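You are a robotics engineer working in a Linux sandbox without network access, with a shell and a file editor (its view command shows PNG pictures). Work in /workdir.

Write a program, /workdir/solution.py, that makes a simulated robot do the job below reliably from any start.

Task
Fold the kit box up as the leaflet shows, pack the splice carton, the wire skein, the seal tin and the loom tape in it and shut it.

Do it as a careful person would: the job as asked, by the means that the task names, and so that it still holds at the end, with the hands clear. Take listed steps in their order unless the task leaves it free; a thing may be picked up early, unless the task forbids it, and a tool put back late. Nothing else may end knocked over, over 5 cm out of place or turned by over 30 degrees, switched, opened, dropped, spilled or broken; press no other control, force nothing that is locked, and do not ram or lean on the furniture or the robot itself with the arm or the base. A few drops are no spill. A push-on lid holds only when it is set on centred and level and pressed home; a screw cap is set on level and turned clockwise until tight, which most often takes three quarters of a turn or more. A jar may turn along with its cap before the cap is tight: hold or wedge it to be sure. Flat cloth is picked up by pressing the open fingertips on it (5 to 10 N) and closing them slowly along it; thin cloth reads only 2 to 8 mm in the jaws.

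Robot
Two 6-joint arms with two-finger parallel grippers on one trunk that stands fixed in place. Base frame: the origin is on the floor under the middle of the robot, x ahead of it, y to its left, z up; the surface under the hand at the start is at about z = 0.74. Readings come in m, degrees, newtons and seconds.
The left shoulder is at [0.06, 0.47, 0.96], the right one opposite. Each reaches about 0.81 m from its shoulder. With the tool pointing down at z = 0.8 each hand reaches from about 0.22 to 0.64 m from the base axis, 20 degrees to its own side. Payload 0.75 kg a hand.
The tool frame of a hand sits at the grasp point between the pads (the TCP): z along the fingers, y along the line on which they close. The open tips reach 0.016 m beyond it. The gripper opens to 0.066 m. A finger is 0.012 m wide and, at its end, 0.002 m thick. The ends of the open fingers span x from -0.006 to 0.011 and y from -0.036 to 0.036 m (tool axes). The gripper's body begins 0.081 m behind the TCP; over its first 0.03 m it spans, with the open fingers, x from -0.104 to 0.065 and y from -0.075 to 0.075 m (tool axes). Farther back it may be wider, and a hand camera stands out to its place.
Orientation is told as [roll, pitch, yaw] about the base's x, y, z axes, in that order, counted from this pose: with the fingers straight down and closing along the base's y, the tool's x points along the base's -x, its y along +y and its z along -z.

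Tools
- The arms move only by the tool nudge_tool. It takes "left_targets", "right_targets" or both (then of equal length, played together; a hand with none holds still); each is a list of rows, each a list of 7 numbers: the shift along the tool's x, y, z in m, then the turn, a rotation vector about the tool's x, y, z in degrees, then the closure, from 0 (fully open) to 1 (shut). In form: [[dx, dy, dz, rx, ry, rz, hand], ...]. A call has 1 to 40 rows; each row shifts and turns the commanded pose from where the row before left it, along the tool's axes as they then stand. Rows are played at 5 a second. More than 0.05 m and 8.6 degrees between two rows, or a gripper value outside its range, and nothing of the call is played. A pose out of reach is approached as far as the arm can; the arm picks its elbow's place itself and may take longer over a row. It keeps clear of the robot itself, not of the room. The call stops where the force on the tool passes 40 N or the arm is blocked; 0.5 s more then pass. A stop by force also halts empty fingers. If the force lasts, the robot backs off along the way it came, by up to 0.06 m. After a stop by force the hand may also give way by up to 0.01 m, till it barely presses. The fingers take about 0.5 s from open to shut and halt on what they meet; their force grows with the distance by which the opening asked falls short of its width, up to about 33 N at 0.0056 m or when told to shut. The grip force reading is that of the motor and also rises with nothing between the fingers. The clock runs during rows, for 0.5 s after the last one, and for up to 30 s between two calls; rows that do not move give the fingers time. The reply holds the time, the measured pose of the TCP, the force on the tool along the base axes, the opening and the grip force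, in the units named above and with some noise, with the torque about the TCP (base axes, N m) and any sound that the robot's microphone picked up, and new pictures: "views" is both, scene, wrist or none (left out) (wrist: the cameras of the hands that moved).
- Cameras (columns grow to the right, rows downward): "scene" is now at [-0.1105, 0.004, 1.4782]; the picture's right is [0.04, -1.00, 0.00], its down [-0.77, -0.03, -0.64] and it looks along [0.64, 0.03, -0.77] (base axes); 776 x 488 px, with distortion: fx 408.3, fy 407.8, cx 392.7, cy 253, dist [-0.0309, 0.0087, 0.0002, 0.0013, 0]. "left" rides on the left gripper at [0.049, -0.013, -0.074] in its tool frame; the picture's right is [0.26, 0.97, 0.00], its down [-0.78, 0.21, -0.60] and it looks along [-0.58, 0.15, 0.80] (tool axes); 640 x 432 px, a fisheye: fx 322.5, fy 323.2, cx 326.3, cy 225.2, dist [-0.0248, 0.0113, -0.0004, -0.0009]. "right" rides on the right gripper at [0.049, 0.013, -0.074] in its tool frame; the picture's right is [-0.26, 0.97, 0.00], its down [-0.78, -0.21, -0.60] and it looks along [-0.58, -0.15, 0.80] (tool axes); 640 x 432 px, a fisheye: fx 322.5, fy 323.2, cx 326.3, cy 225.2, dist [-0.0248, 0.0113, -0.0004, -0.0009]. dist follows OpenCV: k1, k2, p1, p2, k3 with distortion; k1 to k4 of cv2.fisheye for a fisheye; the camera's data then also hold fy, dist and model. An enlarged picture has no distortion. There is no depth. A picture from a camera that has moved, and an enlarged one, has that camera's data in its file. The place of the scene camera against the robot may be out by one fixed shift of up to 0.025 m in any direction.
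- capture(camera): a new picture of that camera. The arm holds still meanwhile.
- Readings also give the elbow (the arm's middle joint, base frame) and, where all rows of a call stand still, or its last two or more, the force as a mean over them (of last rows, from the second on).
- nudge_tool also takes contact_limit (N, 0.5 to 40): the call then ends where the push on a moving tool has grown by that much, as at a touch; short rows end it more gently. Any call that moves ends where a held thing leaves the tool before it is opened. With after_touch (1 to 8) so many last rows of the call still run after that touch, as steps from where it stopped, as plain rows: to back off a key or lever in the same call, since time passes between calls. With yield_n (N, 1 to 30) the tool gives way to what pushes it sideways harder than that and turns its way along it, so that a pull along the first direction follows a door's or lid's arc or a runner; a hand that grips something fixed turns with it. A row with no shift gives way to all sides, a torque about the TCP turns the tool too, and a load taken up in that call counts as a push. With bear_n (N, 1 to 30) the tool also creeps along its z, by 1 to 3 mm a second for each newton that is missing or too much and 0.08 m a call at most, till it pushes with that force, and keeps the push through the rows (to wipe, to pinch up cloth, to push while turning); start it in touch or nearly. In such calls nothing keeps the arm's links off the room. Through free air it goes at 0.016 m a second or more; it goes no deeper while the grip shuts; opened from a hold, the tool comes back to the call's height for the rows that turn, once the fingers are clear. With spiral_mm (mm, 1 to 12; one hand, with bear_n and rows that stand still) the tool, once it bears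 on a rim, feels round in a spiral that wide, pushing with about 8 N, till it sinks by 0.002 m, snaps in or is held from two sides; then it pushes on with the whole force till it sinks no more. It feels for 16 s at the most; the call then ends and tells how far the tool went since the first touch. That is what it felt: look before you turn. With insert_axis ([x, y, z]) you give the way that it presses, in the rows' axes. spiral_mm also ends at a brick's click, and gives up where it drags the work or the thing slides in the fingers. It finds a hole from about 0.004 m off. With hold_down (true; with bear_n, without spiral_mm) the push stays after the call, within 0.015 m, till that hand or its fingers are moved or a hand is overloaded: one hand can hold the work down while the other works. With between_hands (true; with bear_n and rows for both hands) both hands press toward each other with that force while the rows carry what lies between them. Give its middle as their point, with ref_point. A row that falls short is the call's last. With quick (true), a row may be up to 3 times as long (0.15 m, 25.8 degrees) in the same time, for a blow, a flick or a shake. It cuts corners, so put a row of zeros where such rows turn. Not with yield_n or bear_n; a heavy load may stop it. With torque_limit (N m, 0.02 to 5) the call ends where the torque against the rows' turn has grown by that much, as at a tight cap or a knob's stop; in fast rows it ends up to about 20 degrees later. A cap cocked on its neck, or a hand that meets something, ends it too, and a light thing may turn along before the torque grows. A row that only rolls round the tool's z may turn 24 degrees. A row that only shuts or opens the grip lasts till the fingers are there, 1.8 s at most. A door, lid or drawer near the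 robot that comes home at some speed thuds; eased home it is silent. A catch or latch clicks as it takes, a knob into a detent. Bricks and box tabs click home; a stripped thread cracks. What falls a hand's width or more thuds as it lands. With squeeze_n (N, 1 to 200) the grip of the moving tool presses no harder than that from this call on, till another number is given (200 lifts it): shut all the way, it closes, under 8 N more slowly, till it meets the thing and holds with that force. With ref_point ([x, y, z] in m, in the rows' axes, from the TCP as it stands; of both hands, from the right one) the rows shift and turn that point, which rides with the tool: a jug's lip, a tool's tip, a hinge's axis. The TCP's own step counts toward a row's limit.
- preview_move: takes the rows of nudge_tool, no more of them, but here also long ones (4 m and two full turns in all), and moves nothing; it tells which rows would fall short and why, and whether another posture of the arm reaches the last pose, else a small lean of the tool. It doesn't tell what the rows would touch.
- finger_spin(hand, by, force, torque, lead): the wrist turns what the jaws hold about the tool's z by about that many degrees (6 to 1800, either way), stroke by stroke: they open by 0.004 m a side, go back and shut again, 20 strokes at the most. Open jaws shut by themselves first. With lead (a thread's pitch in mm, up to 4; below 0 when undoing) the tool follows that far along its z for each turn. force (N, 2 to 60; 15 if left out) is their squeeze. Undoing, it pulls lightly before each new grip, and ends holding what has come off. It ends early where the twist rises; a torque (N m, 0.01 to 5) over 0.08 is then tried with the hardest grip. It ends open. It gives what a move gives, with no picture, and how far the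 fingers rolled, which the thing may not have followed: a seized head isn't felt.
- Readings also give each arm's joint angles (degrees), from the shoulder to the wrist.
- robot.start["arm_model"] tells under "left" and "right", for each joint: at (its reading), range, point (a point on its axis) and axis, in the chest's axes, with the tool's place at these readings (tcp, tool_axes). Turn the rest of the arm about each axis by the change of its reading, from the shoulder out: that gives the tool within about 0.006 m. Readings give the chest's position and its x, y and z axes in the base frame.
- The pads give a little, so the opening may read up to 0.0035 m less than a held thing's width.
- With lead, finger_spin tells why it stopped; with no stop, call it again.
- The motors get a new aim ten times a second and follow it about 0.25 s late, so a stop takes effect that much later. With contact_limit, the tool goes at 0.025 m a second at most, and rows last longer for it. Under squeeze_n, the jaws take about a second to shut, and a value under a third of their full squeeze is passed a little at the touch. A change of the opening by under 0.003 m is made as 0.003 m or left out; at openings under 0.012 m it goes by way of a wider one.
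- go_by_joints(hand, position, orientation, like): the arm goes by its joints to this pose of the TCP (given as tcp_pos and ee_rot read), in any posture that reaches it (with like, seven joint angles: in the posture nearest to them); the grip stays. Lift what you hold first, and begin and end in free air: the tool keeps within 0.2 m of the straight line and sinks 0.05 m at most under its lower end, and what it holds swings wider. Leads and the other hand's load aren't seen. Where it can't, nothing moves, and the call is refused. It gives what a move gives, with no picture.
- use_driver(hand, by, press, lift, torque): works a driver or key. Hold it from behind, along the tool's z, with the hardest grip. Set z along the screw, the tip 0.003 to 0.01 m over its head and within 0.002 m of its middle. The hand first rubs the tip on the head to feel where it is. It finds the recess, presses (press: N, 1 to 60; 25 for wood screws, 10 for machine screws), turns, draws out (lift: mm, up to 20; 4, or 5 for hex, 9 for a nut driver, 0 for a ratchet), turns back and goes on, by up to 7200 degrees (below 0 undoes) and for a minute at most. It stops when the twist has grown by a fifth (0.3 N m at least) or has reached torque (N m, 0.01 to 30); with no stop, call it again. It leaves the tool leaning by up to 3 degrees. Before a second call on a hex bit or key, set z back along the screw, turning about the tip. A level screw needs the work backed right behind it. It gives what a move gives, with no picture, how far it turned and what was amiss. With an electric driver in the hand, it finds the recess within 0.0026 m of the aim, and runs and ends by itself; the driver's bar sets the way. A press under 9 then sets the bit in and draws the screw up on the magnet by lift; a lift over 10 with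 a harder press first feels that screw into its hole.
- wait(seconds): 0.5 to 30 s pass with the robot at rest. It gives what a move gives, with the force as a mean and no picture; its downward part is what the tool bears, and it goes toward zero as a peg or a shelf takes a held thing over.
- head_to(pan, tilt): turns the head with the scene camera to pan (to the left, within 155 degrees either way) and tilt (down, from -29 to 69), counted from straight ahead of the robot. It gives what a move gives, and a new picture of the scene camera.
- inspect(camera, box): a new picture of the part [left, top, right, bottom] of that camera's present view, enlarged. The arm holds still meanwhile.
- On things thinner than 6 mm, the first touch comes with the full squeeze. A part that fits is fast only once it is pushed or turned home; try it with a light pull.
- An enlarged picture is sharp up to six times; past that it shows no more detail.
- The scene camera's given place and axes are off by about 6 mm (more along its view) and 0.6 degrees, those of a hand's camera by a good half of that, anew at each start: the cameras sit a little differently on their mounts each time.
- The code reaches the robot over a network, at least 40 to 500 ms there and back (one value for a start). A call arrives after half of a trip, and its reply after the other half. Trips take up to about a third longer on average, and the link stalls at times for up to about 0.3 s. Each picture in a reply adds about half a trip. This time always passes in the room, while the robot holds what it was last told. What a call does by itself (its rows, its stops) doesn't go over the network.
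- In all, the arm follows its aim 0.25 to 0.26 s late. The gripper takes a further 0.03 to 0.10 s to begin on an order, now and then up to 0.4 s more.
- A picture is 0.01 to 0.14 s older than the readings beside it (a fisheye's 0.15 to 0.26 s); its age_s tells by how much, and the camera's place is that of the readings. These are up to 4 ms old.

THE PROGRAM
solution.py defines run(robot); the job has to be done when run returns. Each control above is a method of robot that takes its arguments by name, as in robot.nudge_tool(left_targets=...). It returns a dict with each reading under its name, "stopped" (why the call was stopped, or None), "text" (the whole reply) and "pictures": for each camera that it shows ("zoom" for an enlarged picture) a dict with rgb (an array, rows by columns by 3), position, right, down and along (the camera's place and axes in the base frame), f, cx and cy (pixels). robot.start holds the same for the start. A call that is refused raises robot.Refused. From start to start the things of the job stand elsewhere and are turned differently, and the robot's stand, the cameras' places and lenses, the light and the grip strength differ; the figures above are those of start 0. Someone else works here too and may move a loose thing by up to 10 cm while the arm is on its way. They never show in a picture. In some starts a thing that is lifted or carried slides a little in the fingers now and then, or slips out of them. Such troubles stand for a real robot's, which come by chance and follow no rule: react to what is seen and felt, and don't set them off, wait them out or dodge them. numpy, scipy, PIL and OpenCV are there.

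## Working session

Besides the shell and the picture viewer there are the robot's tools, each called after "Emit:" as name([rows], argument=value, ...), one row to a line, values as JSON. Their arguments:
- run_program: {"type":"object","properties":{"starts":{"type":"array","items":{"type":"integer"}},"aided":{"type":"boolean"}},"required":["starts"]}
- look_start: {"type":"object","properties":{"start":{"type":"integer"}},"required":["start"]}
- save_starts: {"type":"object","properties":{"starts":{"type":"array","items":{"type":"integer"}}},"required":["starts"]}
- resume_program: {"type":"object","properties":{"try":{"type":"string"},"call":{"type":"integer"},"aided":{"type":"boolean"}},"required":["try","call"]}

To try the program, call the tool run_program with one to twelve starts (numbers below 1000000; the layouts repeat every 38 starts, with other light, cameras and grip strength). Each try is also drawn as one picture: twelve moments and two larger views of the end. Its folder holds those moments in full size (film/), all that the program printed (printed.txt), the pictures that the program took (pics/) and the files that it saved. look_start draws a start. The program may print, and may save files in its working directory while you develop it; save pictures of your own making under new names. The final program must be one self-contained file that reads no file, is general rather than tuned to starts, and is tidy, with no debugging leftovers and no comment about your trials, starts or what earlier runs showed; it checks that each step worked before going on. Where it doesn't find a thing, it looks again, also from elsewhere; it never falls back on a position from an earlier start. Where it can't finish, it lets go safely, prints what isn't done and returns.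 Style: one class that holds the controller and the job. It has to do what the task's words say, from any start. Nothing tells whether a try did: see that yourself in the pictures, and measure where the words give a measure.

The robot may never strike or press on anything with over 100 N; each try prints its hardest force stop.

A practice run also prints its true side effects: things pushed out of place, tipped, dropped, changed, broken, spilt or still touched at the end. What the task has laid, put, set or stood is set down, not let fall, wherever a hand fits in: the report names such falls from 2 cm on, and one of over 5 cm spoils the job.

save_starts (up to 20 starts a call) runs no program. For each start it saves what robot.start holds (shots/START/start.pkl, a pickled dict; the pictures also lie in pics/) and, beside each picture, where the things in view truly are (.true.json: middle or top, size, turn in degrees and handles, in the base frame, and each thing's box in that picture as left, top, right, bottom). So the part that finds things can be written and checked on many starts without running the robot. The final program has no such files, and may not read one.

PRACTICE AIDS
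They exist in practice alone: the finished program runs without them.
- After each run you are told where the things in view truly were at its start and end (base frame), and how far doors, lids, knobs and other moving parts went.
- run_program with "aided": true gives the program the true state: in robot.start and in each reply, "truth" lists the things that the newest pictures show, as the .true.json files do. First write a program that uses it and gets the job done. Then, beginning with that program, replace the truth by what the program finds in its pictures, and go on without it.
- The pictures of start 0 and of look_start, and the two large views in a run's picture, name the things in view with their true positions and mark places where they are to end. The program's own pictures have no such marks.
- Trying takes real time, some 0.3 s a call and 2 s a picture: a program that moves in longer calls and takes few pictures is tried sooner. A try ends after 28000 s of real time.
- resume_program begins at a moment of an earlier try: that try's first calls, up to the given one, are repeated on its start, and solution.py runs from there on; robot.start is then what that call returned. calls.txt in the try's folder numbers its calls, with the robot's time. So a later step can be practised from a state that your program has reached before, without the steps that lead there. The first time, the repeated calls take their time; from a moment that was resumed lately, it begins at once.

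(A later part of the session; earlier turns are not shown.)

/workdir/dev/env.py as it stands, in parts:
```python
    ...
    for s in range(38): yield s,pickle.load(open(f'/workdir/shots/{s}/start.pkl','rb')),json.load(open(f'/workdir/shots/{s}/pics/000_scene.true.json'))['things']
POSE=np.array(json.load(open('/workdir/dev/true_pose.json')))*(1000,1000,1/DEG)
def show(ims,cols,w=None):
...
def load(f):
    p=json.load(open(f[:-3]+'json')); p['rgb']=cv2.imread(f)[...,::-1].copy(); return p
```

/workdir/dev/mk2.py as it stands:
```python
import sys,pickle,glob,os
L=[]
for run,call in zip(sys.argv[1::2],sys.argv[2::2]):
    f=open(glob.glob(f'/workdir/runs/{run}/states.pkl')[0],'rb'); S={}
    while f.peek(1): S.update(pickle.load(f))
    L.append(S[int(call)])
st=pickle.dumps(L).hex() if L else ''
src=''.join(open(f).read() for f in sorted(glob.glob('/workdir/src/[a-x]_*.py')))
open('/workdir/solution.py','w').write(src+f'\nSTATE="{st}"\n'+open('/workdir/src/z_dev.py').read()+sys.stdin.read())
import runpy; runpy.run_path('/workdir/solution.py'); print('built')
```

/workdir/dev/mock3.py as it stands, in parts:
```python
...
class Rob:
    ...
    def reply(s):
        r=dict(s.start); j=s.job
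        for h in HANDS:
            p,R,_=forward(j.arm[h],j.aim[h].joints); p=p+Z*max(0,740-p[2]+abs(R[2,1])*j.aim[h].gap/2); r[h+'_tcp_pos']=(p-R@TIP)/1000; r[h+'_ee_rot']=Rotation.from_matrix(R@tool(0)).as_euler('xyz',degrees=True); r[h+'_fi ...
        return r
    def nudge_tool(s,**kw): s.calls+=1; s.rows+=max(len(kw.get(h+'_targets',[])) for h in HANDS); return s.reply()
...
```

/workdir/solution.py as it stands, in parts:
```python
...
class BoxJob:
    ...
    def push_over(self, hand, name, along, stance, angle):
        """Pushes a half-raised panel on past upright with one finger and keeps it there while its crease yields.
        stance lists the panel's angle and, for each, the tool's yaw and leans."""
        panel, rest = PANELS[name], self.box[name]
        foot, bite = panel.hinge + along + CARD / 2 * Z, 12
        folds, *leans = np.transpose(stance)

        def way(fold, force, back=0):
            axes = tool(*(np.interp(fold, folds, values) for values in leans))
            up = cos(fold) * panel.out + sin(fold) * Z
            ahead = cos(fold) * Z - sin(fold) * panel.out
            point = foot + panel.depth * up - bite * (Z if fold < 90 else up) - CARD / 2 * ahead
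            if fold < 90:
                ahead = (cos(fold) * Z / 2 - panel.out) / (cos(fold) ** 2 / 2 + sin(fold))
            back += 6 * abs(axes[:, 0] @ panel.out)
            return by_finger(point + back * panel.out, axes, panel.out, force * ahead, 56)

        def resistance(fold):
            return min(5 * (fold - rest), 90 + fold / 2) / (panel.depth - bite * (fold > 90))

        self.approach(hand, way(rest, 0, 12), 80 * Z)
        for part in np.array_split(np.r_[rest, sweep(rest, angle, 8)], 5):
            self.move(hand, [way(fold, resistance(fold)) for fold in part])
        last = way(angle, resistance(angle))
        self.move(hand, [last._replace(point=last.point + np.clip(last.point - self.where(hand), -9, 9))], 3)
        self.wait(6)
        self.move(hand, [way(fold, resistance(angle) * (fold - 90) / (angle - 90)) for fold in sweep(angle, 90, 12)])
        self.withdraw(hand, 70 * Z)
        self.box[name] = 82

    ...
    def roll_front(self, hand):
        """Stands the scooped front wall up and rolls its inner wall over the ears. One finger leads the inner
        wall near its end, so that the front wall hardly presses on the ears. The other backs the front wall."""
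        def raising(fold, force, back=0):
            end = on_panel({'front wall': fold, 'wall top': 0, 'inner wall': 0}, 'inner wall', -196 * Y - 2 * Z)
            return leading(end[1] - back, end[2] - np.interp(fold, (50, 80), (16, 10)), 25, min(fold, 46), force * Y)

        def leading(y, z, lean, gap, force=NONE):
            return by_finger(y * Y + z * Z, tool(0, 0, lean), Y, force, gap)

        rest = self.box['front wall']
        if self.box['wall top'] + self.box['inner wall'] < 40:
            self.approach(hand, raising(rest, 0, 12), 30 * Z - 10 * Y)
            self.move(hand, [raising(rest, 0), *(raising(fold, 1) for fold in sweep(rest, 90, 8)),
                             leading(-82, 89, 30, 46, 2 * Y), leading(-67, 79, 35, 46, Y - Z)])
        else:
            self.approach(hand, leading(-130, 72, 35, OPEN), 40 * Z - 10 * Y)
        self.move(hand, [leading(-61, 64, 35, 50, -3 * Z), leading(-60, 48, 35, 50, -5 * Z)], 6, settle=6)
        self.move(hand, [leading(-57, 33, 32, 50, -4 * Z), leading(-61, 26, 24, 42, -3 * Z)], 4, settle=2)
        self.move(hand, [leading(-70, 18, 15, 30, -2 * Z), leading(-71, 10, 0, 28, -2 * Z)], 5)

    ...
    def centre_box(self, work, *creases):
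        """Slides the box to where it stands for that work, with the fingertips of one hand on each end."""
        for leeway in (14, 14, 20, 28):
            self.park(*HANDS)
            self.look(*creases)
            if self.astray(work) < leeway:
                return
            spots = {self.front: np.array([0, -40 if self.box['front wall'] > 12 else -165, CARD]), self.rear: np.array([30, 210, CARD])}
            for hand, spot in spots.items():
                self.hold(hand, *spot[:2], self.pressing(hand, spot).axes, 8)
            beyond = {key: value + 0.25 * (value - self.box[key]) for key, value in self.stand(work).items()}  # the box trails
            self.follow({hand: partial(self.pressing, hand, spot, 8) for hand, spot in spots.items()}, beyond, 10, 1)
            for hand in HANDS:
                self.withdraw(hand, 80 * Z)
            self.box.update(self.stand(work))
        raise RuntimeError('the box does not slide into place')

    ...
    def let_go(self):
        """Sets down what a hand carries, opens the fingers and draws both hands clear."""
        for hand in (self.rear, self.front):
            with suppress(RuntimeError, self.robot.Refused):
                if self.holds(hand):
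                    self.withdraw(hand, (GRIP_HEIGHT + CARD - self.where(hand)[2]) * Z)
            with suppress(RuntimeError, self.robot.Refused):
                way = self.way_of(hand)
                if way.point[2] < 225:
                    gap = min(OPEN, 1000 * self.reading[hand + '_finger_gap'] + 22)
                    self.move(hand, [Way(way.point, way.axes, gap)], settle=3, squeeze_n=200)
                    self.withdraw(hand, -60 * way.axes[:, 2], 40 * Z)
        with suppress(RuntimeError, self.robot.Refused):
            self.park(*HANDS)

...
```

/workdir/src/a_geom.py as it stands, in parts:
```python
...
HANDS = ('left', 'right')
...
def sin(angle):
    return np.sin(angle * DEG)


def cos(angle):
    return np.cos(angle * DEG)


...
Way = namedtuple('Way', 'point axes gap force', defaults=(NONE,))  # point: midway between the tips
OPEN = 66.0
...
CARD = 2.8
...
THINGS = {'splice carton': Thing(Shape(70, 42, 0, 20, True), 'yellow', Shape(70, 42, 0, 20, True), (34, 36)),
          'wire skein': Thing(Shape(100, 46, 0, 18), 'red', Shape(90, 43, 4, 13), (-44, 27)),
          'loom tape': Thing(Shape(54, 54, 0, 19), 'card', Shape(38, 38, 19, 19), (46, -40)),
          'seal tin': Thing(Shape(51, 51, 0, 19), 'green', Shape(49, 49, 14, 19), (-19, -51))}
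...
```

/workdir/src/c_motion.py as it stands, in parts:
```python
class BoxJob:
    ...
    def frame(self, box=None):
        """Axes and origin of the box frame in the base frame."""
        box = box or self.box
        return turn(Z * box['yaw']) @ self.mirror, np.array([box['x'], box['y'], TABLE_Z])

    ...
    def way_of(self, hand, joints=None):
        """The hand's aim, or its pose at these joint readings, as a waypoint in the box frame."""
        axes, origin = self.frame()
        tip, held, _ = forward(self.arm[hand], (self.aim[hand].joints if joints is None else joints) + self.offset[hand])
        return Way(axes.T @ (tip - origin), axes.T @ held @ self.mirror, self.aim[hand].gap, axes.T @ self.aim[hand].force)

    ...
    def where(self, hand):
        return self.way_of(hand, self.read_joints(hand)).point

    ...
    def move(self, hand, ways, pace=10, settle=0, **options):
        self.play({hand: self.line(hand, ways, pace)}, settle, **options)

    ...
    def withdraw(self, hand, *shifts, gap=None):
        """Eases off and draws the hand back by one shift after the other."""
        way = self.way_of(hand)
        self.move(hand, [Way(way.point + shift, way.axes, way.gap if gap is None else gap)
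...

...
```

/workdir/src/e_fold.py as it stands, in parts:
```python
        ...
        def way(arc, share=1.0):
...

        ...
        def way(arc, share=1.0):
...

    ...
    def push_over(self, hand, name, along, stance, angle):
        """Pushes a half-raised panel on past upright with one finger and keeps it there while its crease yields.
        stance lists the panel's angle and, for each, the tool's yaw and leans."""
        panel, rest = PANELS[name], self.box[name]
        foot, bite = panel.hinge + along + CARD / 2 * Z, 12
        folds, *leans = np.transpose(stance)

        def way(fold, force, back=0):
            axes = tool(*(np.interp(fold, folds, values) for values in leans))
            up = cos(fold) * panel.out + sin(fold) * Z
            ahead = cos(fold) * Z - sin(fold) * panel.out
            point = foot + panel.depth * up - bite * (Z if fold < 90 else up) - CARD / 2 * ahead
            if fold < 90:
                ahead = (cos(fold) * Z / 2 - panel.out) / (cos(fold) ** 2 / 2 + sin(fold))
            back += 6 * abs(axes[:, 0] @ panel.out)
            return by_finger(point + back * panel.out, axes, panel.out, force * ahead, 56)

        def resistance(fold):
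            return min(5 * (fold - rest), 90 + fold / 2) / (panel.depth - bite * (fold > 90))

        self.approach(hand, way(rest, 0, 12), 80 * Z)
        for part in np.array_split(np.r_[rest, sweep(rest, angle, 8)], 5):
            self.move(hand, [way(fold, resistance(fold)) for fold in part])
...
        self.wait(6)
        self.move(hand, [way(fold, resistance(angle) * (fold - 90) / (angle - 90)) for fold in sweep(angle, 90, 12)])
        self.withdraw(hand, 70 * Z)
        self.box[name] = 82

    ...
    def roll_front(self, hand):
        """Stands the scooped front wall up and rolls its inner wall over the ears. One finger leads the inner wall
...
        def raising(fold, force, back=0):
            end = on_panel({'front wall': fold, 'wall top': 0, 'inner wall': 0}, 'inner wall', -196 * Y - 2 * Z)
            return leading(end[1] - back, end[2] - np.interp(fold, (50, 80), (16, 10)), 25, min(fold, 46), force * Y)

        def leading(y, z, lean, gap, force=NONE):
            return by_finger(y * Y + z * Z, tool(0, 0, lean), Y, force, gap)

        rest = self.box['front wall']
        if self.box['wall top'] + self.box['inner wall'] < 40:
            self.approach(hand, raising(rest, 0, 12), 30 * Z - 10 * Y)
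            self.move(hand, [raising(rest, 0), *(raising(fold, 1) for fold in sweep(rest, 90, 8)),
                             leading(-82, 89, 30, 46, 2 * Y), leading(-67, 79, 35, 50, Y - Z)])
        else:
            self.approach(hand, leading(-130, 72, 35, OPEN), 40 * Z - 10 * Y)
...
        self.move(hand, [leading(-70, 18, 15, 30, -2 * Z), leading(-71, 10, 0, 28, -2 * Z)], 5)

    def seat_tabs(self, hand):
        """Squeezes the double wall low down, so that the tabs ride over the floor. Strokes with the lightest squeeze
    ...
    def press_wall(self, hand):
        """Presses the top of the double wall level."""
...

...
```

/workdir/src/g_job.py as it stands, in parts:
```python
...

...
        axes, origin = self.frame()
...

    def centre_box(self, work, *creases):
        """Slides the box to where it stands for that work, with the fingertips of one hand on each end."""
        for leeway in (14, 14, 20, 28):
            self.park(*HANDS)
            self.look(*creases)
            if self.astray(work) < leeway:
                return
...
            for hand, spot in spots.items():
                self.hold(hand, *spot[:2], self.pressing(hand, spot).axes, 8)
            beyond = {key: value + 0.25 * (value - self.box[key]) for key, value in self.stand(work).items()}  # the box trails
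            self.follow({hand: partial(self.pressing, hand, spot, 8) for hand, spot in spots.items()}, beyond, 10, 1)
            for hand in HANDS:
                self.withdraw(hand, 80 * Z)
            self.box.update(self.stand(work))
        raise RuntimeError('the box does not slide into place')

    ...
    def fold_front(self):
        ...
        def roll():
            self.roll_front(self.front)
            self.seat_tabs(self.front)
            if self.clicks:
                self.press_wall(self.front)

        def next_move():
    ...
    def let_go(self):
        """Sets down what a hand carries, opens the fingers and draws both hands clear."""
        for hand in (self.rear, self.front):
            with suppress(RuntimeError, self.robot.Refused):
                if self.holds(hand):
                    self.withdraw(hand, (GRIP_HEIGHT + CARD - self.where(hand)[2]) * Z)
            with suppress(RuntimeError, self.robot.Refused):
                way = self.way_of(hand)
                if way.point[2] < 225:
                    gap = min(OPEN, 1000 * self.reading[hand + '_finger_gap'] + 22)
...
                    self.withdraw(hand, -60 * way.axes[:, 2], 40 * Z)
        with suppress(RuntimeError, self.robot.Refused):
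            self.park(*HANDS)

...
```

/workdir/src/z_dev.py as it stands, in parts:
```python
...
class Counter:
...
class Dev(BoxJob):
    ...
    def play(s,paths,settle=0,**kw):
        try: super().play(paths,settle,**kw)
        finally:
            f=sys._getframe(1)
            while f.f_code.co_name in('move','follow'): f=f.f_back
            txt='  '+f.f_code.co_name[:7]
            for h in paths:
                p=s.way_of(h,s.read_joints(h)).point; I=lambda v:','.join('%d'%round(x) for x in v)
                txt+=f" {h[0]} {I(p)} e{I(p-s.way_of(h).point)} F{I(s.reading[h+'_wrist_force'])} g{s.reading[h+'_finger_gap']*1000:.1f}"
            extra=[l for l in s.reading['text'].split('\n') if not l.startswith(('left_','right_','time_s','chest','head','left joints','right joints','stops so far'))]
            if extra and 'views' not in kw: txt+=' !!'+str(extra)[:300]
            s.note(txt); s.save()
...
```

```bash
cd /workdir && python3 - <<'EOF'
import sys; sys.path.insert(0,'/workdir/dev'); from ed import *
sub('e','''        self.move(hand, [leading(-61, 64, 35, 50, -3 * Z), leading(-60, 48, 35, 50, -5 * Z)], 6, settle=6)
        self.move(hand, [leading(-57, 33, 32, 50, -4 * Z), leading(-61, 26, 24, 42, -3 * Z)], 4, settle=2)
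''','''        self.move(hand, [leading(-53, 62, 35, 50, -2 * Z)], 6)
        for y, z in ((-60, 58), (-63, 52), (-63, 46)):
            self.move(hand, [leading(y, z, 35, 50, -2 * Y - 3.5 * Z)], 6)
        self.move(hand, [leading(-57, 36, 32, 50, -3 * Z)], 4)
        self.move(hand, [leading(-61, 28, 24, 42, -3 * Z)], 4, settle=2)
''','leading(-67, 79, 35, 46, Y - Z)','leading(-67, 79, 35, 50, Y - Z)',
'''One finger leads the inner
        wall near its end, so that the front wall hardly presses on the ears. The other backs the front wall."""''',
'''One finger leads the inner wall
        near its end and draws it back as it presses, lest the front wall wedge the ears. The other backs the front wall."""''',
'''        last = way(angle, resistance(angle))
        self.move(hand, [last._replace(point=last.point + np.clip(last.point - self.where(hand), -9, 9))], 3)
''','''        for _ in range(2):  # the last degrees take force: the ears meet the flat walls
            self.move(hand, [way(angle, 11)._replace(point=self.where(hand))], 3)
''')
sub('g','''            self.seat_tabs(self.front)
            self.press_wall(self.front)
''','''            self.seat_tabs(self.front)
            if self.clicks:
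                self.press_wall(self.front)
''','''            spots = {self.front: np.array([0, -40 if self.box['front wall'] > 12 else -165, CARD]), self.rear: np.array([30, 210, CARD])}
''','''            spots = {self.front: self.backed_spot(0, -40 if self.box['front wall'] > 12 else -165), self.rear: self.backed_spot(30, 210)}
''','''    def centre_box(self''','''    def backed_spot(self, x, y):
        """This point of the blank or, where it lies too near the table's edge or the trunk, one farther in."""
        axes, origin = self.frame()
        spots = np.array([(x, y, CARD)] + [(70, share * y, CARD) for share in (1, 0.75, 0.35)])
        return max(spots, key=lambda spot: min((origin + axes @ spot)[0], max(self.edge + 35, 285)))

    def centre_box(self''','''                    self.move(hand, [Way(way.point, way.axes, gap)], settle=3, squeeze_n=200)
''','''                    self.withdraw(hand, -np.clip(way.force, -8, 8))
                    self.move(hand, [self.way_of(hand)._replace(gap=gap)], settle=3, squeeze_n=200)
''')
EOF
cat dev/env.py | head -30; python3 - <<'EOF'
import json,glob,numpy as np
for s in range(38):
    f=glob.glob(f'/workdir/shots/{s}/pics/*scene*.true.json')
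    if not f: print(s,'-'); continue
    T=json.load(open(f[0])); T=T if isinstance(T,list) else T.get('things',T)
    b=[t for t in T if t['name']=='kit box'][0]
    print(s,np.round(np.array(b['centre'][:2])*1000),b['yaw'],end=' | ')
EOF
```

```text
import glob,pickle,json,sys,time
exec(''.join(open(f).read() for f in sorted(glob.glob('/workdir/src/[a-x]_*.py'))))
np.set_printoptions(precision=2,suppress=True,linewidth=200)
def surveys():
    for f in sorted(glob.glob('/workdir/runs/082*/survey.pkl')): yield int(f.split('start')[1].split('/')[0]),pickle.load(open(f,'rb'))
def shots():
    for s in range(38): yield s,pickle.load(open(f'/workdir/shots/{s}/start.pkl','rb')),json.load(open(f'/workdir/shots/{s}/pics/000_scene.true.json'))['things']
POSE=np.array(json.load(open('/workdir/dev/true_pose.json')))*(1000,1000,1/DEG)
def show(ims,cols,w=None):
    ims=[np.clip(i,0,255).astype('u1') for i in ims]; ims=[np.dstack([i]*3) if i.ndim==2 else i for i in ims]
    w=w or ims[0].shape[1]; h=w*ims[0].shape[0]//ims[0].shape[1]; ims=[cv2.resize(i,(w,h),interpolation=cv2.INTER_AREA) for i in ims]
    ims+=[ims[0]*0]*(-len(ims)%cols); cv2.imwrite('/workdir/dev/m.png',np.vstack([np.hstack(ims[i:i+cols]) for i in range(0,len(ims),cols)])[...,::-1])
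def logs(pat='*'):
    for f in sorted(glob.glob(f'/workdir/runs/{pat}/log.pkl')):
        for e in pickle.load(open(f,'rb')):
            if isinstance(e,tuple) and len(e)==5 and isinstance(e[1],dict): yield (f.split('/')[-2],)+tuple(e)
def load(f):
    p=json.load(open(f[:-3]+'json')); p['rgb']=cv2.imread(f)[...,::-1].copy(); return p
0 [473.  -9.] 15.0 | 1 [ 429. -119.] 4.0 | 2 [381.  -6.] 19.0 | 3 [385. -66.] 2.0 | 4 [394. -69.] -20.0 | 5 [375. -60.] -22.0 | 6 [506.   9.] -12.0 | 7 [482. 149.] 167.0 | 8 [501. -39.] 1.0 | 9 [431. -92.] 8.0 | 10 [ 450. -135.] 6.0 | 11 [353.  59.] 141.0 | 12 [ 449. -145.] -1.0 | 13 [446. -78.] 13.0 | 14 [396. -92.] 3.0 | 15 [ 415. -196.] 13.0 | 16 [405. -56.] -1.0 | 17 [467. -60.] 7.0 | 18 [450.   1.] -9.0 | 19 [436. -65.] -8.0 | 20 [363.  13.] 20.0 | 21 [ 327. -159.] -28.0 | 22 [ 358. -132.] -11.0 | 23 [432. -57.] -1.0 | 24 [420. -56.] 7.0 | 25 [ 434. -176.] -7.0 | 26 [365. -99.] 3.0 | 27 [384.  -4.] -2.0 | 28 [ 442. -145.] 1.0 | 29 [ 383. -171.] 33.0 | 30 [ 327. -114.] -6.0 | 31 [451. -24.] -8.0 | 32 [ 390. -127.] -1.0 | 33 [426. -55.] 24.0 | 34 [ 371. -182.] -15.0 | 35 [ 440. -114.] -4.0 | 36 [382. -76.] -6.0 | 37 [395.  13.] 18.0 | 
```

```bash
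cd /workdir && python3 - <<'EOF'
import sys; sys.path.insert(0,'/workdir/dev'); from ed import *
sub('g','''                    gap = min(OPEN, 1000 * self.reading[hand + '_finger_gap'] + 22)
                    self.withdraw(hand, -np.clip(way.force, -8, 8))
                    self.move(hand, [self.way_of(hand)._replace(gap=gap)], settle=3, squeeze_n=200)
''','''                    gap = 1000 * self.reading[hand + '_finger_gap']
                    self.move(hand, [Way(way.point, way.axes, min(OPEN, gap + 22) if gap > 1 else 0)], settle=3, squeeze_n=200)
''')
sub('z','''            extra=[l''','''            for h in HANDS:
                if np.linalg.norm(s.reading[h+'_wrist_force'])>28: txt+=f" !!{h[0]} {np.linalg.norm(s.reading[h+'_wrist_force']):.0f}N"
            extra=[l''')
EOF
echo 'def run(robot): Dev(robot).go(patience=2)' | python3 dev/mk2.py && python3 dev/mock3.py 11 21 29 33 5 2>&1 | tail -20
```

```text
built
5 e=216 l=621 788s ok set rton [ 528 -408]; set kein [615 417]; set tape [ 345 -399]; set  tin [ 435 -399]; leave_box:item tin 3
11 e=213 l=603 791s ok set rton [ 600 -348]; set kein [348 423]; carry:leaf 5; set tape [ 591 -444]; set  tin [ 519 -471]
21 e=222 l=624 759s ok set rton [ 438 -408]; set kein [615 342]; leave_box:item tin 3
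29 e=234 l=723 739s ok set kein [615 342]; leave_box:item tin 3
33 e=285 l=627 803s ok set rton [ 561 -408]; set kein [642 438]; set tape [ 375 -399]; raked seal tin; set  tin [ 468 -399]; leave_box:item tin 3
```

Emit:
run_program(starts=[21,29,33,5,49,15], aided=true)

```text
start 21: the program ran to its end; ended at 907 s after 428 calls; force stops 1, the hardest at 40 N; side effects: none; picture: runs/100_start21/film.png
truly, at the start (base frame, m): kit box middle [0.327, -0.159, 0.741], turned -28.0 degrees; splice carton middle [0.49, -0.349, 0.75], turned -126.0 degrees; kit box inside top [0.328, -0.157, 0.743], turned -28.0 degrees; wire skein middle [0.537, 0.314, 0.749], turned -116.0 degrees; seal tin middle [0.526, -0.443, 0.749], turned 67.0 degrees; loom tape middle [0.344, -0.418, 0.749], turned 128.0 degrees; kit box back wall middle [0.384, -0.052, 0.741], turned to -0.0 degrees (shut 90.0, open 0.0); kit box left back ear middle [0.282, 0.002, 0.741], turned to 0.0 degrees (shut 90.0, open 0.0); kit box lid middle [0.438, 0.05, 0.741], turned to 0.0 degrees (shut 90.0, open 0.0); kit box left lid wing middle [0.346, 0.102, 0.741], turned to 0.0 degrees (shut 90.0, open 0.0); kit box left side middle [0.225, -0.104, 0.741], turned to 0.0 degrees (shut 90.0, open 0.0); kit box right back ear middle [0.485, -0.107, 0.741], turned to 0.0 degrees (shut 90.0, open 0.0); kit box right lid wing middle [0.533, 0.003, 0.741], turned to 0.0 degrees (shut 90.0, open 0.0); kit box right front ear middle [0.372, -0.321, 0.741], turned to -0.0 degrees (shut 90.0, open 0.0); kit box lid flap middle [0.49, 0.148, 0.741], turned to 0.0 degrees (shut 90.0, open 0.0); kit box right side middle [0.429, -0.213, 0.741], turned to 0.0 degrees (shut 90.0,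 open 0.0)
truly, at the end (base frame, m): kit box middle [0.4, -0.028, 0.741], turned -1.0 degrees; kit box inside top [0.4, -0.026, 0.743], turned -1.0 degrees; wire skein middle [0.357, 0.006, 0.752], turned 89.0 degrees; kit box wall top middle [0.398, -0.121, 0.79], turned to 87.1 degrees (shut 90.0, open 0.0); kit box front wall middle [0.398, -0.124, 0.766], turned to 89.4 degrees (shut 90.0, open 0.0); kit box inner wall middle [0.398, -0.117, 0.766], turned to 92.0 degrees (shut 90.0, open 0.0); kit box lid flap middle [0.398, -0.113, 0.764], turned to 86.0 degrees (shut 90.0, open 0.0); kit box left front ear middle [0.336, -0.12, 0.766], turned to 89.6 degrees (shut 90.0, open 0.0); kit box back wall middle [0.402, 0.07, 0.766], turned to 87.9 degrees (shut 90.0, open 0.0); kit box left back ear middle [0.337, 0.067, 0.766], turned to 90.0 degrees (shut 90.0, open 0.0)
truly, parts that move: kit box back wall turns from 90 (shut) to 0 (open) degrees: -0 at the start, -0 to 90.6 on the way, 87.9 at the end; kit box left back ear turns from 90 (shut) to 0 (open) degrees: 0 at the start, -27.9 to 159.4 on the way, 90 at the end; kit box lid turns from 90 (shut) to 0 (open) degrees: 0 at the start, -3.1 to 93.8 on the way, 93.8 at the end; kit box left lid wing turns from 90 (shut) to 0 (open) degrees: 0 at the start, 0 to 169.7 on the way, 95.1 at the end; kit box left side turns from 90 (shut) to 0 (open) degrees: 0 at the start, 0 to 146.2 on the way, 89.1 at the end; kit box right back ear turns from 90 (shut) to 0 (open) degrees: 0 at the start, -26.6 to 156.9 on the way, 90 at the end; kit box right lid wing turns from 90 (shut) to 0 (open) degrees: 0 at the start, -0.6 to 171.7 on the way, 96.5 at the end; kit box right front ear turns from 90 (shut) to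 0 (open) degrees: -0 at the start, -27.2 to 153.3 on the way, 89.6 at the end
Trouble in rolling the front wall over its ears: a move was cut short (stopped in row 1 (left hand): the force on the tool passed its limit at 40 N (the readings are from after the stop); the commanded pose is now the measured one).
The box is folded, packed and shut.

start 29: the program ran to its end; ended at 927 s after 409 calls; force stops 0; side effects: none; picture: runs/100_start29/film.png
truly, at the start (base frame, m): kit box middle [0.383, -0.171, 0.741], turned 33.0 degrees; splice carton middle [0.416, -0.509, 0.75], turned -22.0 degrees; kit box inside top [0.382, -0.17, 0.743], turned 33.0 degrees; wire skein middle [0.438, 0.319, 0.749], turned 127.0 degrees; seal tin middle [0.32, -0.429, 0.749], turned 58.0 degrees; loom tape middle [0.526, -0.46, 0.749], turned -24.0 degrees; kit box back wall middle [0.317, -0.07, 0.741], turned to -0.0 degrees (shut 90.0, open 0.0); kit box lid middle [0.254, 0.027, 0.741], turned to 0.0 degrees (shut 90.0, open 0.0); kit box left back ear middle [0.221, -0.134, 0.741], turned to 0.0 degrees (shut 90.0, open 0.0); kit box left lid wing middle [0.163, -0.029, 0.741], turned to 0.0 degrees (shut 90.0, open 0.0); kit box right back ear middle [0.414, -0.007, 0.741], turned to 0.0 degrees (shut 90.0, open 0.0); kit box right lid wing middle [0.34, 0.087, 0.741], turned to 0.0 degrees (shut 90.0, open 0.0); kit box lid flap middle [0.193, 0.119, 0.741], turned to 0.0 degrees (shut 90.0, open 0.0); kit box left side middle [0.287, -0.234, 0.741], turned to 0.0 degrees (shut 90.0, open 0.0); kit box right side middle [0.48, -0.108, 0.741], turned to 0.0 degrees (shut 90.0, open 0.0); kit box left front ear middle [0.354, -0.337, 0.741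], turned to -0.0 degrees (shut 90.0, open 0.0)
truly, at the end (base frame, m): kit box middle [0.408, -0.025, 0.741], turned -1.0 degrees; kit box inside top [0.408, -0.023, 0.743], turned -1.0 degrees; wire skein middle [0.363, 0.007, 0.752], turned 88.0 degrees; kit box wall top middle [0.406, -0.119, 0.79], turned to 85.6 degrees (shut 90.0, open 0.0); kit box front wall middle [0.406, -0.122, 0.766], turned to 89.4 degrees (shut 90.0, open 0.0); kit box inner wall middle [0.406, -0.115, 0.766], turned to 93.5 degrees (shut 90.0, open 0.0); kit box lid flap middle [0.406, -0.11, 0.763], turned to 85.2 degrees (shut 90.0, open 0.0); kit box left front ear middle [0.344, -0.117, 0.766], turned to 89.6 degrees (shut 90.0, open 0.0); kit box back wall middle [0.41, 0.072, 0.766], turned to 87.6 degrees (shut 90.0, open 0.0); kit box left back ear middle [0.345, 0.07, 0.766], turned to 89.7 degrees (shut 90.0, open 0.0)
truly, parts that move: kit box back wall turns from 90 (shut) to 0 (open) degrees: -0 at the start, -0 to 90.6 on the way, 87.6 at the end; kit box lid turns from 90 (shut) to 0 (open) degrees: 0 at the start, -3.1 to 94.5 on the way, 94.5 at the end; kit box left back ear turns from 90 (shut) to 0 (open) degrees: 0 at the start, -19.2 to 161.3 on the way, 89.7 at the end; kit box left lid wing turns from 90 (shut) to 0 (open) degrees: 0 at the start, 0 to 171.9 on the way, 97.1 at the end; kit box right back ear turns from 90 (shut) to 0 (open) degrees: 0 at the start, -21.5 to 152.2 on the way, 89.6 at the end; kit box right lid wing turns from 90 (shut) to 0 (open) degrees: 0 at the start, 0 to 171.9 on the way, 96.8 at the end; kit box lid flap turns from 90 (shut) to 0 (open) degrees: 0 at the start, -0.1 to 108.2 on the way, 85.2 at the end; kit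 box left side turns from 90 (shut) to 0 (open) degrees: 0 at the start, 0 to 142.9 on the way, 89 at the end
The box is folded, packed and shut.

start 33: the program ran to its end; ended at 865 s after 436 calls; force stops 0; side effects: none; picture: runs/100_start33/film.png
truly, at the start (base frame, m): kit box middle [0.426, -0.055, 0.741], turned 24.0 degrees; splice carton middle [0.562, -0.382, 0.75], turned 60.0 degrees; kit box inside top [0.425, -0.054, 0.743], turned 24.0 degrees; wire skein middle [0.486, 0.369, 0.749], turned 66.0 degrees; seal tin middle [0.677, -0.26, 0.749], turned 42.0 degrees; loom tape middle [0.375, -0.308, 0.749], turned -57.0 degrees; kit box left front ear middle [0.369, -0.214, 0.741], turned to -0.0 degrees (shut 90.0, open 0.0); kit box left lid wing middle [0.233, 0.122, 0.741], turned to 0.0 degrees (shut 90.0, open 0.0); kit box left back ear middle [0.272, 0.009, 0.741], turned to 0.0 degrees (shut 90.0, open 0.0); kit box inner wall middle [0.496, -0.215, 0.741], turned to 0.0 degrees (shut 90.0, open 0.0); kit box lid middle [0.331, 0.161, 0.741], turned to 0.0 degrees (shut 90.0, open 0.0); kit box back wall middle [0.377, 0.055, 0.741], turned to -0.0 degrees (shut 90.0, open 0.0); kit box wall top middle [0.485, -0.191, 0.741], turned to 0.0 degrees (shut 90.0, open 0.0); kit box front wall middle [0.474, -0.166, 0.741], turned to -0.0 degrees (shut 90.0, open 0.0); kit box left side middle [0.32, -0.102, 0.741], turned to 0.0 degrees (shut 90.0, open 0.0); kit box lid flap middle [0.286, 0.263, 0.741], turned to 0.0 degrees (shut 90.0, open 0.0)
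truly, at the end (base frame, m): kit box middle [0.41, -0.032, 0.741], turned -2.0 degrees; kit box inside top [0.41, -0.03, 0.743], turned -2.0 degrees; wire skein middle [0.368, 0.003, 0.752], turned -94.0 degrees; kit box wall top middle [0.406, -0.125, 0.79], turned to 88.9 degrees (shut 90.0, open 0.0); kit box front wall middle [0.406, -0.128, 0.766], turned to 89.4 degrees (shut 90.0, open 0.0); kit box inner wall middle [0.406, -0.121, 0.766], turned to 90.2 degrees (shut 90.0, open 0.0); kit box lid flap middle [0.407, -0.117, 0.763], turned to 85.2 degrees (shut 90.0, open 0.0); kit box left front ear middle [0.344, -0.122, 0.766], turned to 89.6 degrees (shut 90.0, open 0.0); kit box back wall middle [0.414, 0.066, 0.766], turned to 87.6 degrees (shut 90.0, open 0.0); kit box left back ear middle [0.349, 0.064, 0.766], turned to 89.5 degrees (shut 90.0, open 0.0); kit box lid middle [0.41, -0.025, 0.786], turned to 94.5 degrees (shut 90.0, open 0.0)
truly, parts that move: kit box left front ear turns from 90 (shut) to 0 (open) degrees: -0 at the start, -15.7 to 152.8 on the way, 89.6 at the end; kit box left lid wing turns from 90 (shut) to 0 (open) degrees: 0 at the start, 0 to 172 on the way, 96.7 at the end; kit box left back ear turns from 90 (shut) to 0 (open) degrees: 0 at the start, -13.7 to 160 on the way, 89.5 at the end; kit box inner wall turns from 90 (shut) to 0 (open) degrees: 0 at the start, 0 to 108.1 on the way, 90.2 at the end; kit box lid turns from 90 (shut) to 0 (open) degrees: 0 at the start, -2.9 to 94.5 on the way, 94.5 at the end; kit box back wall turns from 90 (shut) to 0 (open) degrees: -0 at the start, -0 to 90.6 on the way, 87.6 at the end; kit box wall top turns from 90 (shut) to 0 (open) degrees: 0 at the start, -0.1 to 97.2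 on the way, 88.9 at the end; kit box front wall turns from 90 (shut) to 0 (open) degrees: -0 at the start, -0 to 91.3 on the way, 89.4 at the end
The box is folded, packed and shut.

start 5: the program ran to its end; ended at 983 s after 440 calls; force stops 0; side effects: none; picture: runs/100_start5/film.png
truly, at the start (base frame, m): kit box middle [0.375, -0.06, 0.741], turned -22.0 degrees; splice carton middle [0.527, -0.289, 0.75], turned 88.0 degrees; kit box inside top [0.375, -0.059, 0.743], turned -22.0 degrees; wire skein middle [0.395, 0.416, 0.749], turned 96.0 degrees; seal tin middle [0.443, -0.316, 0.749], turned 19.0 degrees; loom tape middle [0.344, -0.366, 0.749], turned -7.0 degrees; kit box right front ear middle [0.435, -0.217, 0.741], turned to -0.0 degrees (shut 90.0, open 0.0); kit box inner wall middle [0.308, -0.222, 0.741], turned to 0.0 degrees (shut 90.0, open 0.0); kit box left back ear middle [0.314, 0.095, 0.741], turned to 0.0 degrees (shut 90.0, open 0.0); kit box wall top middle [0.318, -0.197, 0.741], turned to -0.0 degrees (shut 90.0, open 0.0); kit box left side middle [0.268, -0.016, 0.741], turned to 0.0 degrees (shut 90.0, open 0.0); kit box front wall middle [0.329, -0.172, 0.741], turned to -0.0 degrees (shut 90.0, open 0.0); kit box right side middle [0.482, -0.104, 0.741], turned to 0.0 degrees (shut 90.0, open 0.0); kit box back wall middle [0.421, 0.051, 0.741], turned to -0.0 degrees (shut 90.0, open 0.0); kit box left lid wing middle [0.368, 0.202, 0.741], turned to 0.0 degrees (shut 90.0, open 0.0); kit box left front ear middle [0.221, -0.129, 0.741], turned to -0.0 degrees (shut 90.0, open 0.0)
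truly, at the end (base frame, m): kit box middle [0.41, -0.019, 0.741], turned 0.0 degrees; kit box inside top [0.41, -0.018, 0.743], turned 0.0 degrees; wire skein middle [0.368, 0.014, 0.752], turned 90.0 degrees; kit box wall top middle [0.411, -0.113, 0.79], turned to 87.3 degrees (shut 90.0, open 0.0); kit box front wall middle [0.411, -0.116, 0.766], turned to 89.4 degrees (shut 90.0, open 0.0); kit box inner wall middle [0.411, -0.109, 0.766], turned to 91.8 degrees (shut 90.0, open 0.0); kit box lid flap middle [0.411, -0.105, 0.764], turned to 86.5 degrees (shut 90.0, open 0.0); kit box left front ear middle [0.348, -0.113, 0.766], turned to 89.6 degrees (shut 90.0, open 0.0); kit box back wall middle [0.41, 0.078, 0.766], turned to 88.4 degrees (shut 90.0, open 0.0); kit box left back ear middle [0.345, 0.073, 0.766], turned to 90.5 degrees (shut 90.0, open 0.0)
truly, parts that move: kit box right front ear turns from 90 (shut) to 0 (open) degrees: -0 at the start, -26.5 to 153.6 on the way, 89.6 at the end; kit box inner wall turns from 90 (shut) to 0 (open) degrees: 0 at the start, 0 to 111.3 on the way, 91.8 at the end; kit box left back ear turns from 90 (shut) to 0 (open) degrees: 0 at the start, -10.2 to 160.7 on the way, 90.5 at the end; kit box wall top turns from 90 (shut) to 0 (open) degrees: -0 at the start, -0.1 to 92.9 on the way, 87.3 at the end; kit box left side turns from 90 (shut) to 0 (open) degrees: 0 at the start, 0 to 138.9 on the way, 89.2 at the end; kit box front wall turns from 90 (shut) to 0 (open) degrees: -0 at the start, -0.1 to 93 on the way, 89.4 at the end; kit box right side turns from 90 (shut) to 0 (open) degrees: 0 at the start, 0 to 145.4 on the way, 89.5 at the end; kit box back wall turns from 90 (shut) to 0 (open) degrees: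 -0 at the start, -0 to 90.6 on the way, 88.4 at the end
The box is folded, packed and shut.

start 49: the program ran to its end; ended at 869 s after 421 calls; force stops 0; side effects: none; picture: runs/100_start49/film.png
truly, at the start (base frame, m): kit box middle [0.353, 0.059, 0.741], turned 141.0 degrees; splice carton middle [0.281, -0.325, 0.75], turned 16.0 degrees; kit box inside top [0.352, 0.058, 0.743], turned 141.0 degrees; wire skein middle [0.299, 0.376, 0.749], turned -99.0 degrees; seal tin middle [0.47, -0.368, 0.749], turned -162.0 degrees; loom tape middle [0.535, -0.233, 0.749], turned -14.0 degrees; kit box right side middle [0.263, 0.133, 0.741], turned to 0.0 degrees (shut 90.0, open 0.0); kit box front wall middle [0.429, 0.152, 0.741], turned to -0.0 degrees (shut 90.0, open 0.0); kit box right front ear middle [0.341, 0.227, 0.741], turned to -0.0 degrees (shut 90.0, open 0.0); kit box wall top middle [0.447, 0.174, 0.741], turned to 0.0 degrees (shut 90.0, open 0.0); kit box inner wall middle [0.464, 0.194, 0.741], turned to 0.0 degrees (shut 90.0, open 0.0); kit box left lid wing middle [0.282, -0.193, 0.741], turned to 0.0 degrees (shut 90.0, open 0.0); kit box right back ear middle [0.187, 0.04, 0.741], turned to 0.0 degrees (shut 90.0, open 0.0); kit box back wall middle [0.276, -0.034, 0.741], turned to -0.0 degrees (shut 90.0, open 0.0); kit box left side middle [0.442, -0.014, 0.741], turned to 0.0 degrees (shut 90.0, open 0.0); kit box left front ear middle [0.52, 0.08, 0.741], turned to -0.0 degrees (shut 90.0, open 0.0)
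truly, at the end (base frame, m): kit box middle [0.406, 0.022, 0.741], turned -180.0 degrees; kit box inside top [0.406, 0.02, 0.743], turned -180.0 degrees; wire skein middle [0.361, 0.048, 0.752], turned -90.0 degrees; kit box wall top middle [0.405, 0.115, 0.79], turned to 87.7 degrees (shut 90.0, open 0.0); kit box front wall middle [0.405, 0.119, 0.766], turned to 89.4 degrees (shut 90.0, open 0.0); kit box inner wall middle [0.405, 0.111, 0.766], turned to 91.5 degrees (shut 90.0, open 0.0); kit box lid flap middle [0.405, 0.107, 0.765], turned to 86.3 degrees (shut 90.0, open 0.0); kit box right front ear middle [0.342, 0.115, 0.766], turned to 89.6 degrees (shut 90.0, open 0.0); kit box back wall middle [0.407, -0.076, 0.766], turned to 88.1 degrees (shut 90.0, open 0.0); kit box right back ear middle [0.342, -0.072, 0.766], turned to 90.2 degrees (shut 90.0, open 0.0)
truly, parts that move: kit box right side turns from 90 (shut) to 0 (open) degrees: 0 at the start, 0 to 144.1 on the way, 89.2 at the end; kit box front wall turns from 90 (shut) to 0 (open) degrees: -0 at the start, -0 to 92.6 on the way, 89.4 at the end; kit box right front ear turns from 90 (shut) to 0 (open) degrees: -0 at the start, -23.2 to 154.9 on the way, 89.6 at the end; kit box wall top turns from 90 (shut) to 0 (open) degrees: 0 at the start, -0.1 to 97.2 on the way, 87.7 at the end; kit box inner wall turns from 90 (shut) to 0 (open) degrees: 0 at the start, 0 to 109 on the way, 91.5 at the end; kit box left lid wing turns from 90 (shut) to 0 (open) degrees: 0 at the start, 0 to 172 on the way, 96.5 at the end; kit box right back ear turns from 90 (shut) to 0 (open) degrees: 0 at the start, -22.2 to 163.5 on the way, 90.2 at the end; kit box back wall turns from 90 (shut) to 0 (open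) degrees: -0 at the start, -0 to 90.6 on the way, 88.1 at the end
The box is folded, packed and shut.

start 15: the program ran to its end; ended at 986 s after 423 calls; force stops 0; side effects: none; picture: runs/100_start15/film.png
truly, at the start (base frame, m): kit box middle [0.415, -0.196, 0.741], turned 13.0 degrees; splice carton middle [0.522, -0.483, 0.75], turned 79.0 degrees; kit box inside top [0.415, -0.194, 0.743], turned 13.0 degrees; wire skein middle [0.361, 0.303, 0.749], turned -113.0 degrees; seal tin middle [0.627, -0.235, 0.749], turned 55.0 degrees; loom tape middle [0.382, -0.609, 0.749], turned 151.0 degrees; kit box lid middle [0.362, 0.034, 0.741], turned to 0.0 degrees (shut 90.0, open 0.0); kit box back wall middle [0.388, -0.078, 0.741], turned to -0.0 degrees (shut 90.0, open 0.0); kit box left lid wing middle [0.258, 0.013, 0.741], turned to 0.0 degrees (shut 90.0, open 0.0); kit box right lid wing middle [0.464, 0.061, 0.741], turned to 0.0 degrees (shut 90.0, open 0.0); kit box left back ear middle [0.276, -0.105, 0.741], turned to 0.0 degrees (shut 90.0, open 0.0); kit box lid flap middle [0.337, 0.142, 0.741], turned to 0.0 degrees (shut 90.0, open 0.0); kit box right back ear middle [0.501, -0.053, 0.741], turned to 0.0 degrees (shut 90.0, open 0.0); kit box left front ear middle [0.33, -0.341, 0.741], turned to -0.0 degrees (shut 90.0, open 0.0); kit box left side middle [0.303, -0.222, 0.741], turned to 0.0 degrees (shut 90.0, open 0.0); kit box front wall middle [0.443, -0.314, 0.741], turned to -0.0 degrees (shut 90.0, open 0.0)
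truly, at the end (base frame, m): kit box middle [0.404, -0.036, 0.741], turned -1.0 degrees; kit box inside top [0.404, -0.035, 0.743], turned -1.0 degrees; wire skein middle [0.359, -0.005, 0.752], turned 88.0 degrees; kit box wall top middle [0.403, -0.13, 0.79], turned to 86.4 degrees (shut 90.0, open 0.0); kit box front wall middle [0.403, -0.133, 0.766], turned to 89.4 degrees (shut 90.0, open 0.0); kit box inner wall middle [0.403, -0.126, 0.766], turned to 92.7 degrees (shut 90.0, open 0.0); kit box lid flap middle [0.403, -0.122, 0.764], turned to 86.8 degrees (shut 90.0, open 0.0); kit box left front ear middle [0.34, -0.129, 0.766], turned to 89.6 degrees (shut 90.0, open 0.0); kit box back wall middle [0.405, 0.061, 0.766], turned to 88.6 degrees (shut 90.0, open 0.0); kit box left back ear middle [0.341, 0.057, 0.766], turned to 90.9 degrees (shut 90.0, open 0.0); kit box lid middle [0.404, -0.03, 0.787], turned to 93.1 degrees (shut 90.0, open 0.0)
truly, parts that move: kit box lid turns from 90 (shut) to 0 (open) degrees: 0 at the start, -3 to 93.1 on the way, 93.1 at the end; kit box back wall turns from 90 (shut) to 0 (open) degrees: -0 at the start, -0.2 to 90.6 on the way, 88.6 at the end; kit box left lid wing turns from 90 (shut) to 0 (open) degrees: 0 at the start, 0 to 171.3 on the way, 96.4 at the end; kit box right lid wing turns from 90 (shut) to 0 (open) degrees: 0 at the start, 0 to 172 on the way, 97.4 at the end; kit box left back ear turns from 90 (shut) to 0 (open) degrees: 0 at the start, -13.2 to 162.1 on the way, 90.9 at the end; kit box lid flap turns from 90 (shut) to 0 (open) degrees: 0 at the start, -2.6 to 116.8 on the way, 86.8 at the end; kit box right back ear turns from 90 (shut) to 0 (open) degrees: 0 at the start, -22.5 to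 156 on the way, 91 at the end; kit box left front ear turns from 90 (shut) to 0 (open) degrees: -0 at the start, -15.3 to 154.7 on the way, 89.6 at the end
Trouble in packing the things: a move was cut short (stopped in row 6 (right hand): the held thing left the tool; the commanded pose is now the measured one).
Trouble in packing the things: a move was cut short (stopped in row 7 (right hand): the held thing left the tool; the commanded pose is now the measured one).
The box is folded, packed and shut.
```

```bash
cd /workdir && cat > dev/sum.py <<'EOF'
import sys,glob,re,collections,numpy as np
for d in sorted(sum((glob.glob(f'/workdir/runs/{p}*') for p in sys.argv[1:]),[])):
    L=open(d+'/trace.txt').read().split('\n'); print('==',d.split('/')[-1])
    c=collections.Counter(' '.join(l.split()[2:]) for l in L if ' DO ' in l)
    print('  again:',{k:v for k,v in c.items() if v>(2 if k.startswith('carry') else 1)},'slides',sum('centre_' in l for l in L),'maxwrong',max(float(l.split()[2]) for l in L if ' LOOK ' in l))
    for l in L:
        if 'TROUBLE' in l: print('  ',l[:130])
    hi=[(l.split()[0],l.split()[1],m) for l in L for m in re.findall(r'!!([lr] \d+)N',l)]
    if hi: print('  force:',' '.join(f'{a}:{b[:6]}:{m.replace(" ","")}' for a,b,m in hi[:14]),len(hi))
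    r=[(l.split()[0],l.split()[1]) for l in L if 'out of reach' in l]; o=[(l.split()[0],m) for l in L for m in re.findall(r"heard: ([^']*)",l)]
    print('  reach:',*[':'.join(x) for x in r],' heard:',*[':'.join(x) for x in o],' unseen:',sum('SEE' in l and 'None' in l for l in L))
    i=max([k for k,l in enumerate(L) if ' THINGS ' in l]); lk=next((l for l in L[i:] if ' LOOK ' in l),None)
    if lk:
        x,y,a=(float(re.search(k+r'=(-?\d+)',lk)[1]) for k in('X','Y','YA')); a=np.radians(a); R=np.array([[np.cos(a),-np.sin(a)],[np.sin(a),np.cos(a)]])
        print('  packed:',*[f"{n} {np.round((np.array(v.split(),float)[:2]-(x,y))@R).astype(int)}" for n,v in re.findall(r'(\w+) \[([^\]]*)\]',L[i])],'| last',[l for l in L if ' LOOK ' in l][-1][15:])
EOF
python3 dev/sum.py 100
```

```text
== 100_start15
  again: {'carry seal tin': 4, 'scoop_ear far front ear': 2, 'raise_lid': 2} slides 1 maxwrong 0.013
   360 TROUBLE a move was cut short (stopped in row 6 (right hand): the held thing left the tool; the commanded pose is now the measu
   374 TROUBLE a move was cut short (stopped in row 7 (right hand): the held thing left the tool; the commanded pose is now the measu
  force: 224:press_:r32 1
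  reach:  heard: 219:click, click  unseen: 0
  packed: rton [39 36] kein [-46  30] tape [ 45 -37] tin [-16 -51] | last X=408(+4) Y=-25(+11) YA=0(+1) bW=95(+6) LI=90(-3) FL=50(-37)
== 100_start21
  again: {'roll_front': 2, 'seat_tabs': 2, 'raise_lid': 2} slides 2 maxwrong 0.017
   226 TROUBLE a move was cut short (stopped in row 1 (left hand): the force on the tool passed its limit at 40 N (the readings are f
  force: 110:touch_:r30 256:press_:r31 2
  reach:  heard: 225:click, click  unseen: 0
  packed: rton [36 36] kein [-43  33] tape [ 45 -34] tin [-20 -48] | last X=405(+5) Y=-21(+6) YA=-1(+0) bW=94(+6) LI=94(-0) FL=47(-39)
== 100_start29
  again: {'scoop_ear far front ear': 2, 'scoop_ear near front ear': 2, 'raise_lid': 2} slides 2 maxwrong 0.012
  force: 237:press_:r29 1
  reach:  heard: 232:click, click  unseen: 0
  packed: rton [37 36] kein [-45  31] tape [ 42 -38] tin [-24 -49] | last X=407(-1) Y=-25(+0) YA=-1(+0) bW=88(+0) LI=104(+10) FL=90(+5)
== 100_start33
  again: {'raise_lid': 2} slides 2 maxwrong 0.017
  force: 263:press_:r31 1
  reach:  heard: 258:click, click  unseen: 2
  packed: rton [33 34] kein [-44  32] tape [ 43 -37] tin [-24 -49] | last X=406(-4) Y=-22(+9) YA=-2(+0) bW=95(+7) LI=92(-3) FL=50(-36)
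== 100_start49
  again: {'scoop_ear near front ear': 2, 'raise_lid': 2} slides 1 maxwrong 0.025
  force: 125:touch_:l29 248:press_:l33 2
  reach:  heard: 243:click, click  unseen: 0
  packed: rton [37 30] kein [-45  25] tape [ 44 -41] tin [-19 -54] | last X=405(-1) Y=16(-5) YA=1(+0) bW=96(+7) LI=92(-1) FL=47(-39)
== 100_start5
  again: {'roll_front': 2, 'seat_tabs': 2, 'raise_lid': 2} slides 2 maxwrong 0.02
  force: 327:bear:l33 1
  reach:  heard: 262:click, click  unseen: 0
  packed: rton [34 41] kein [-42  35] tape [ 45 -34] tin [-21 -46] | last X=408(-2) Y=-20(-1) YA=-0(-0) bW=95(+7) LI=92(-2) FL=50(-37)
```

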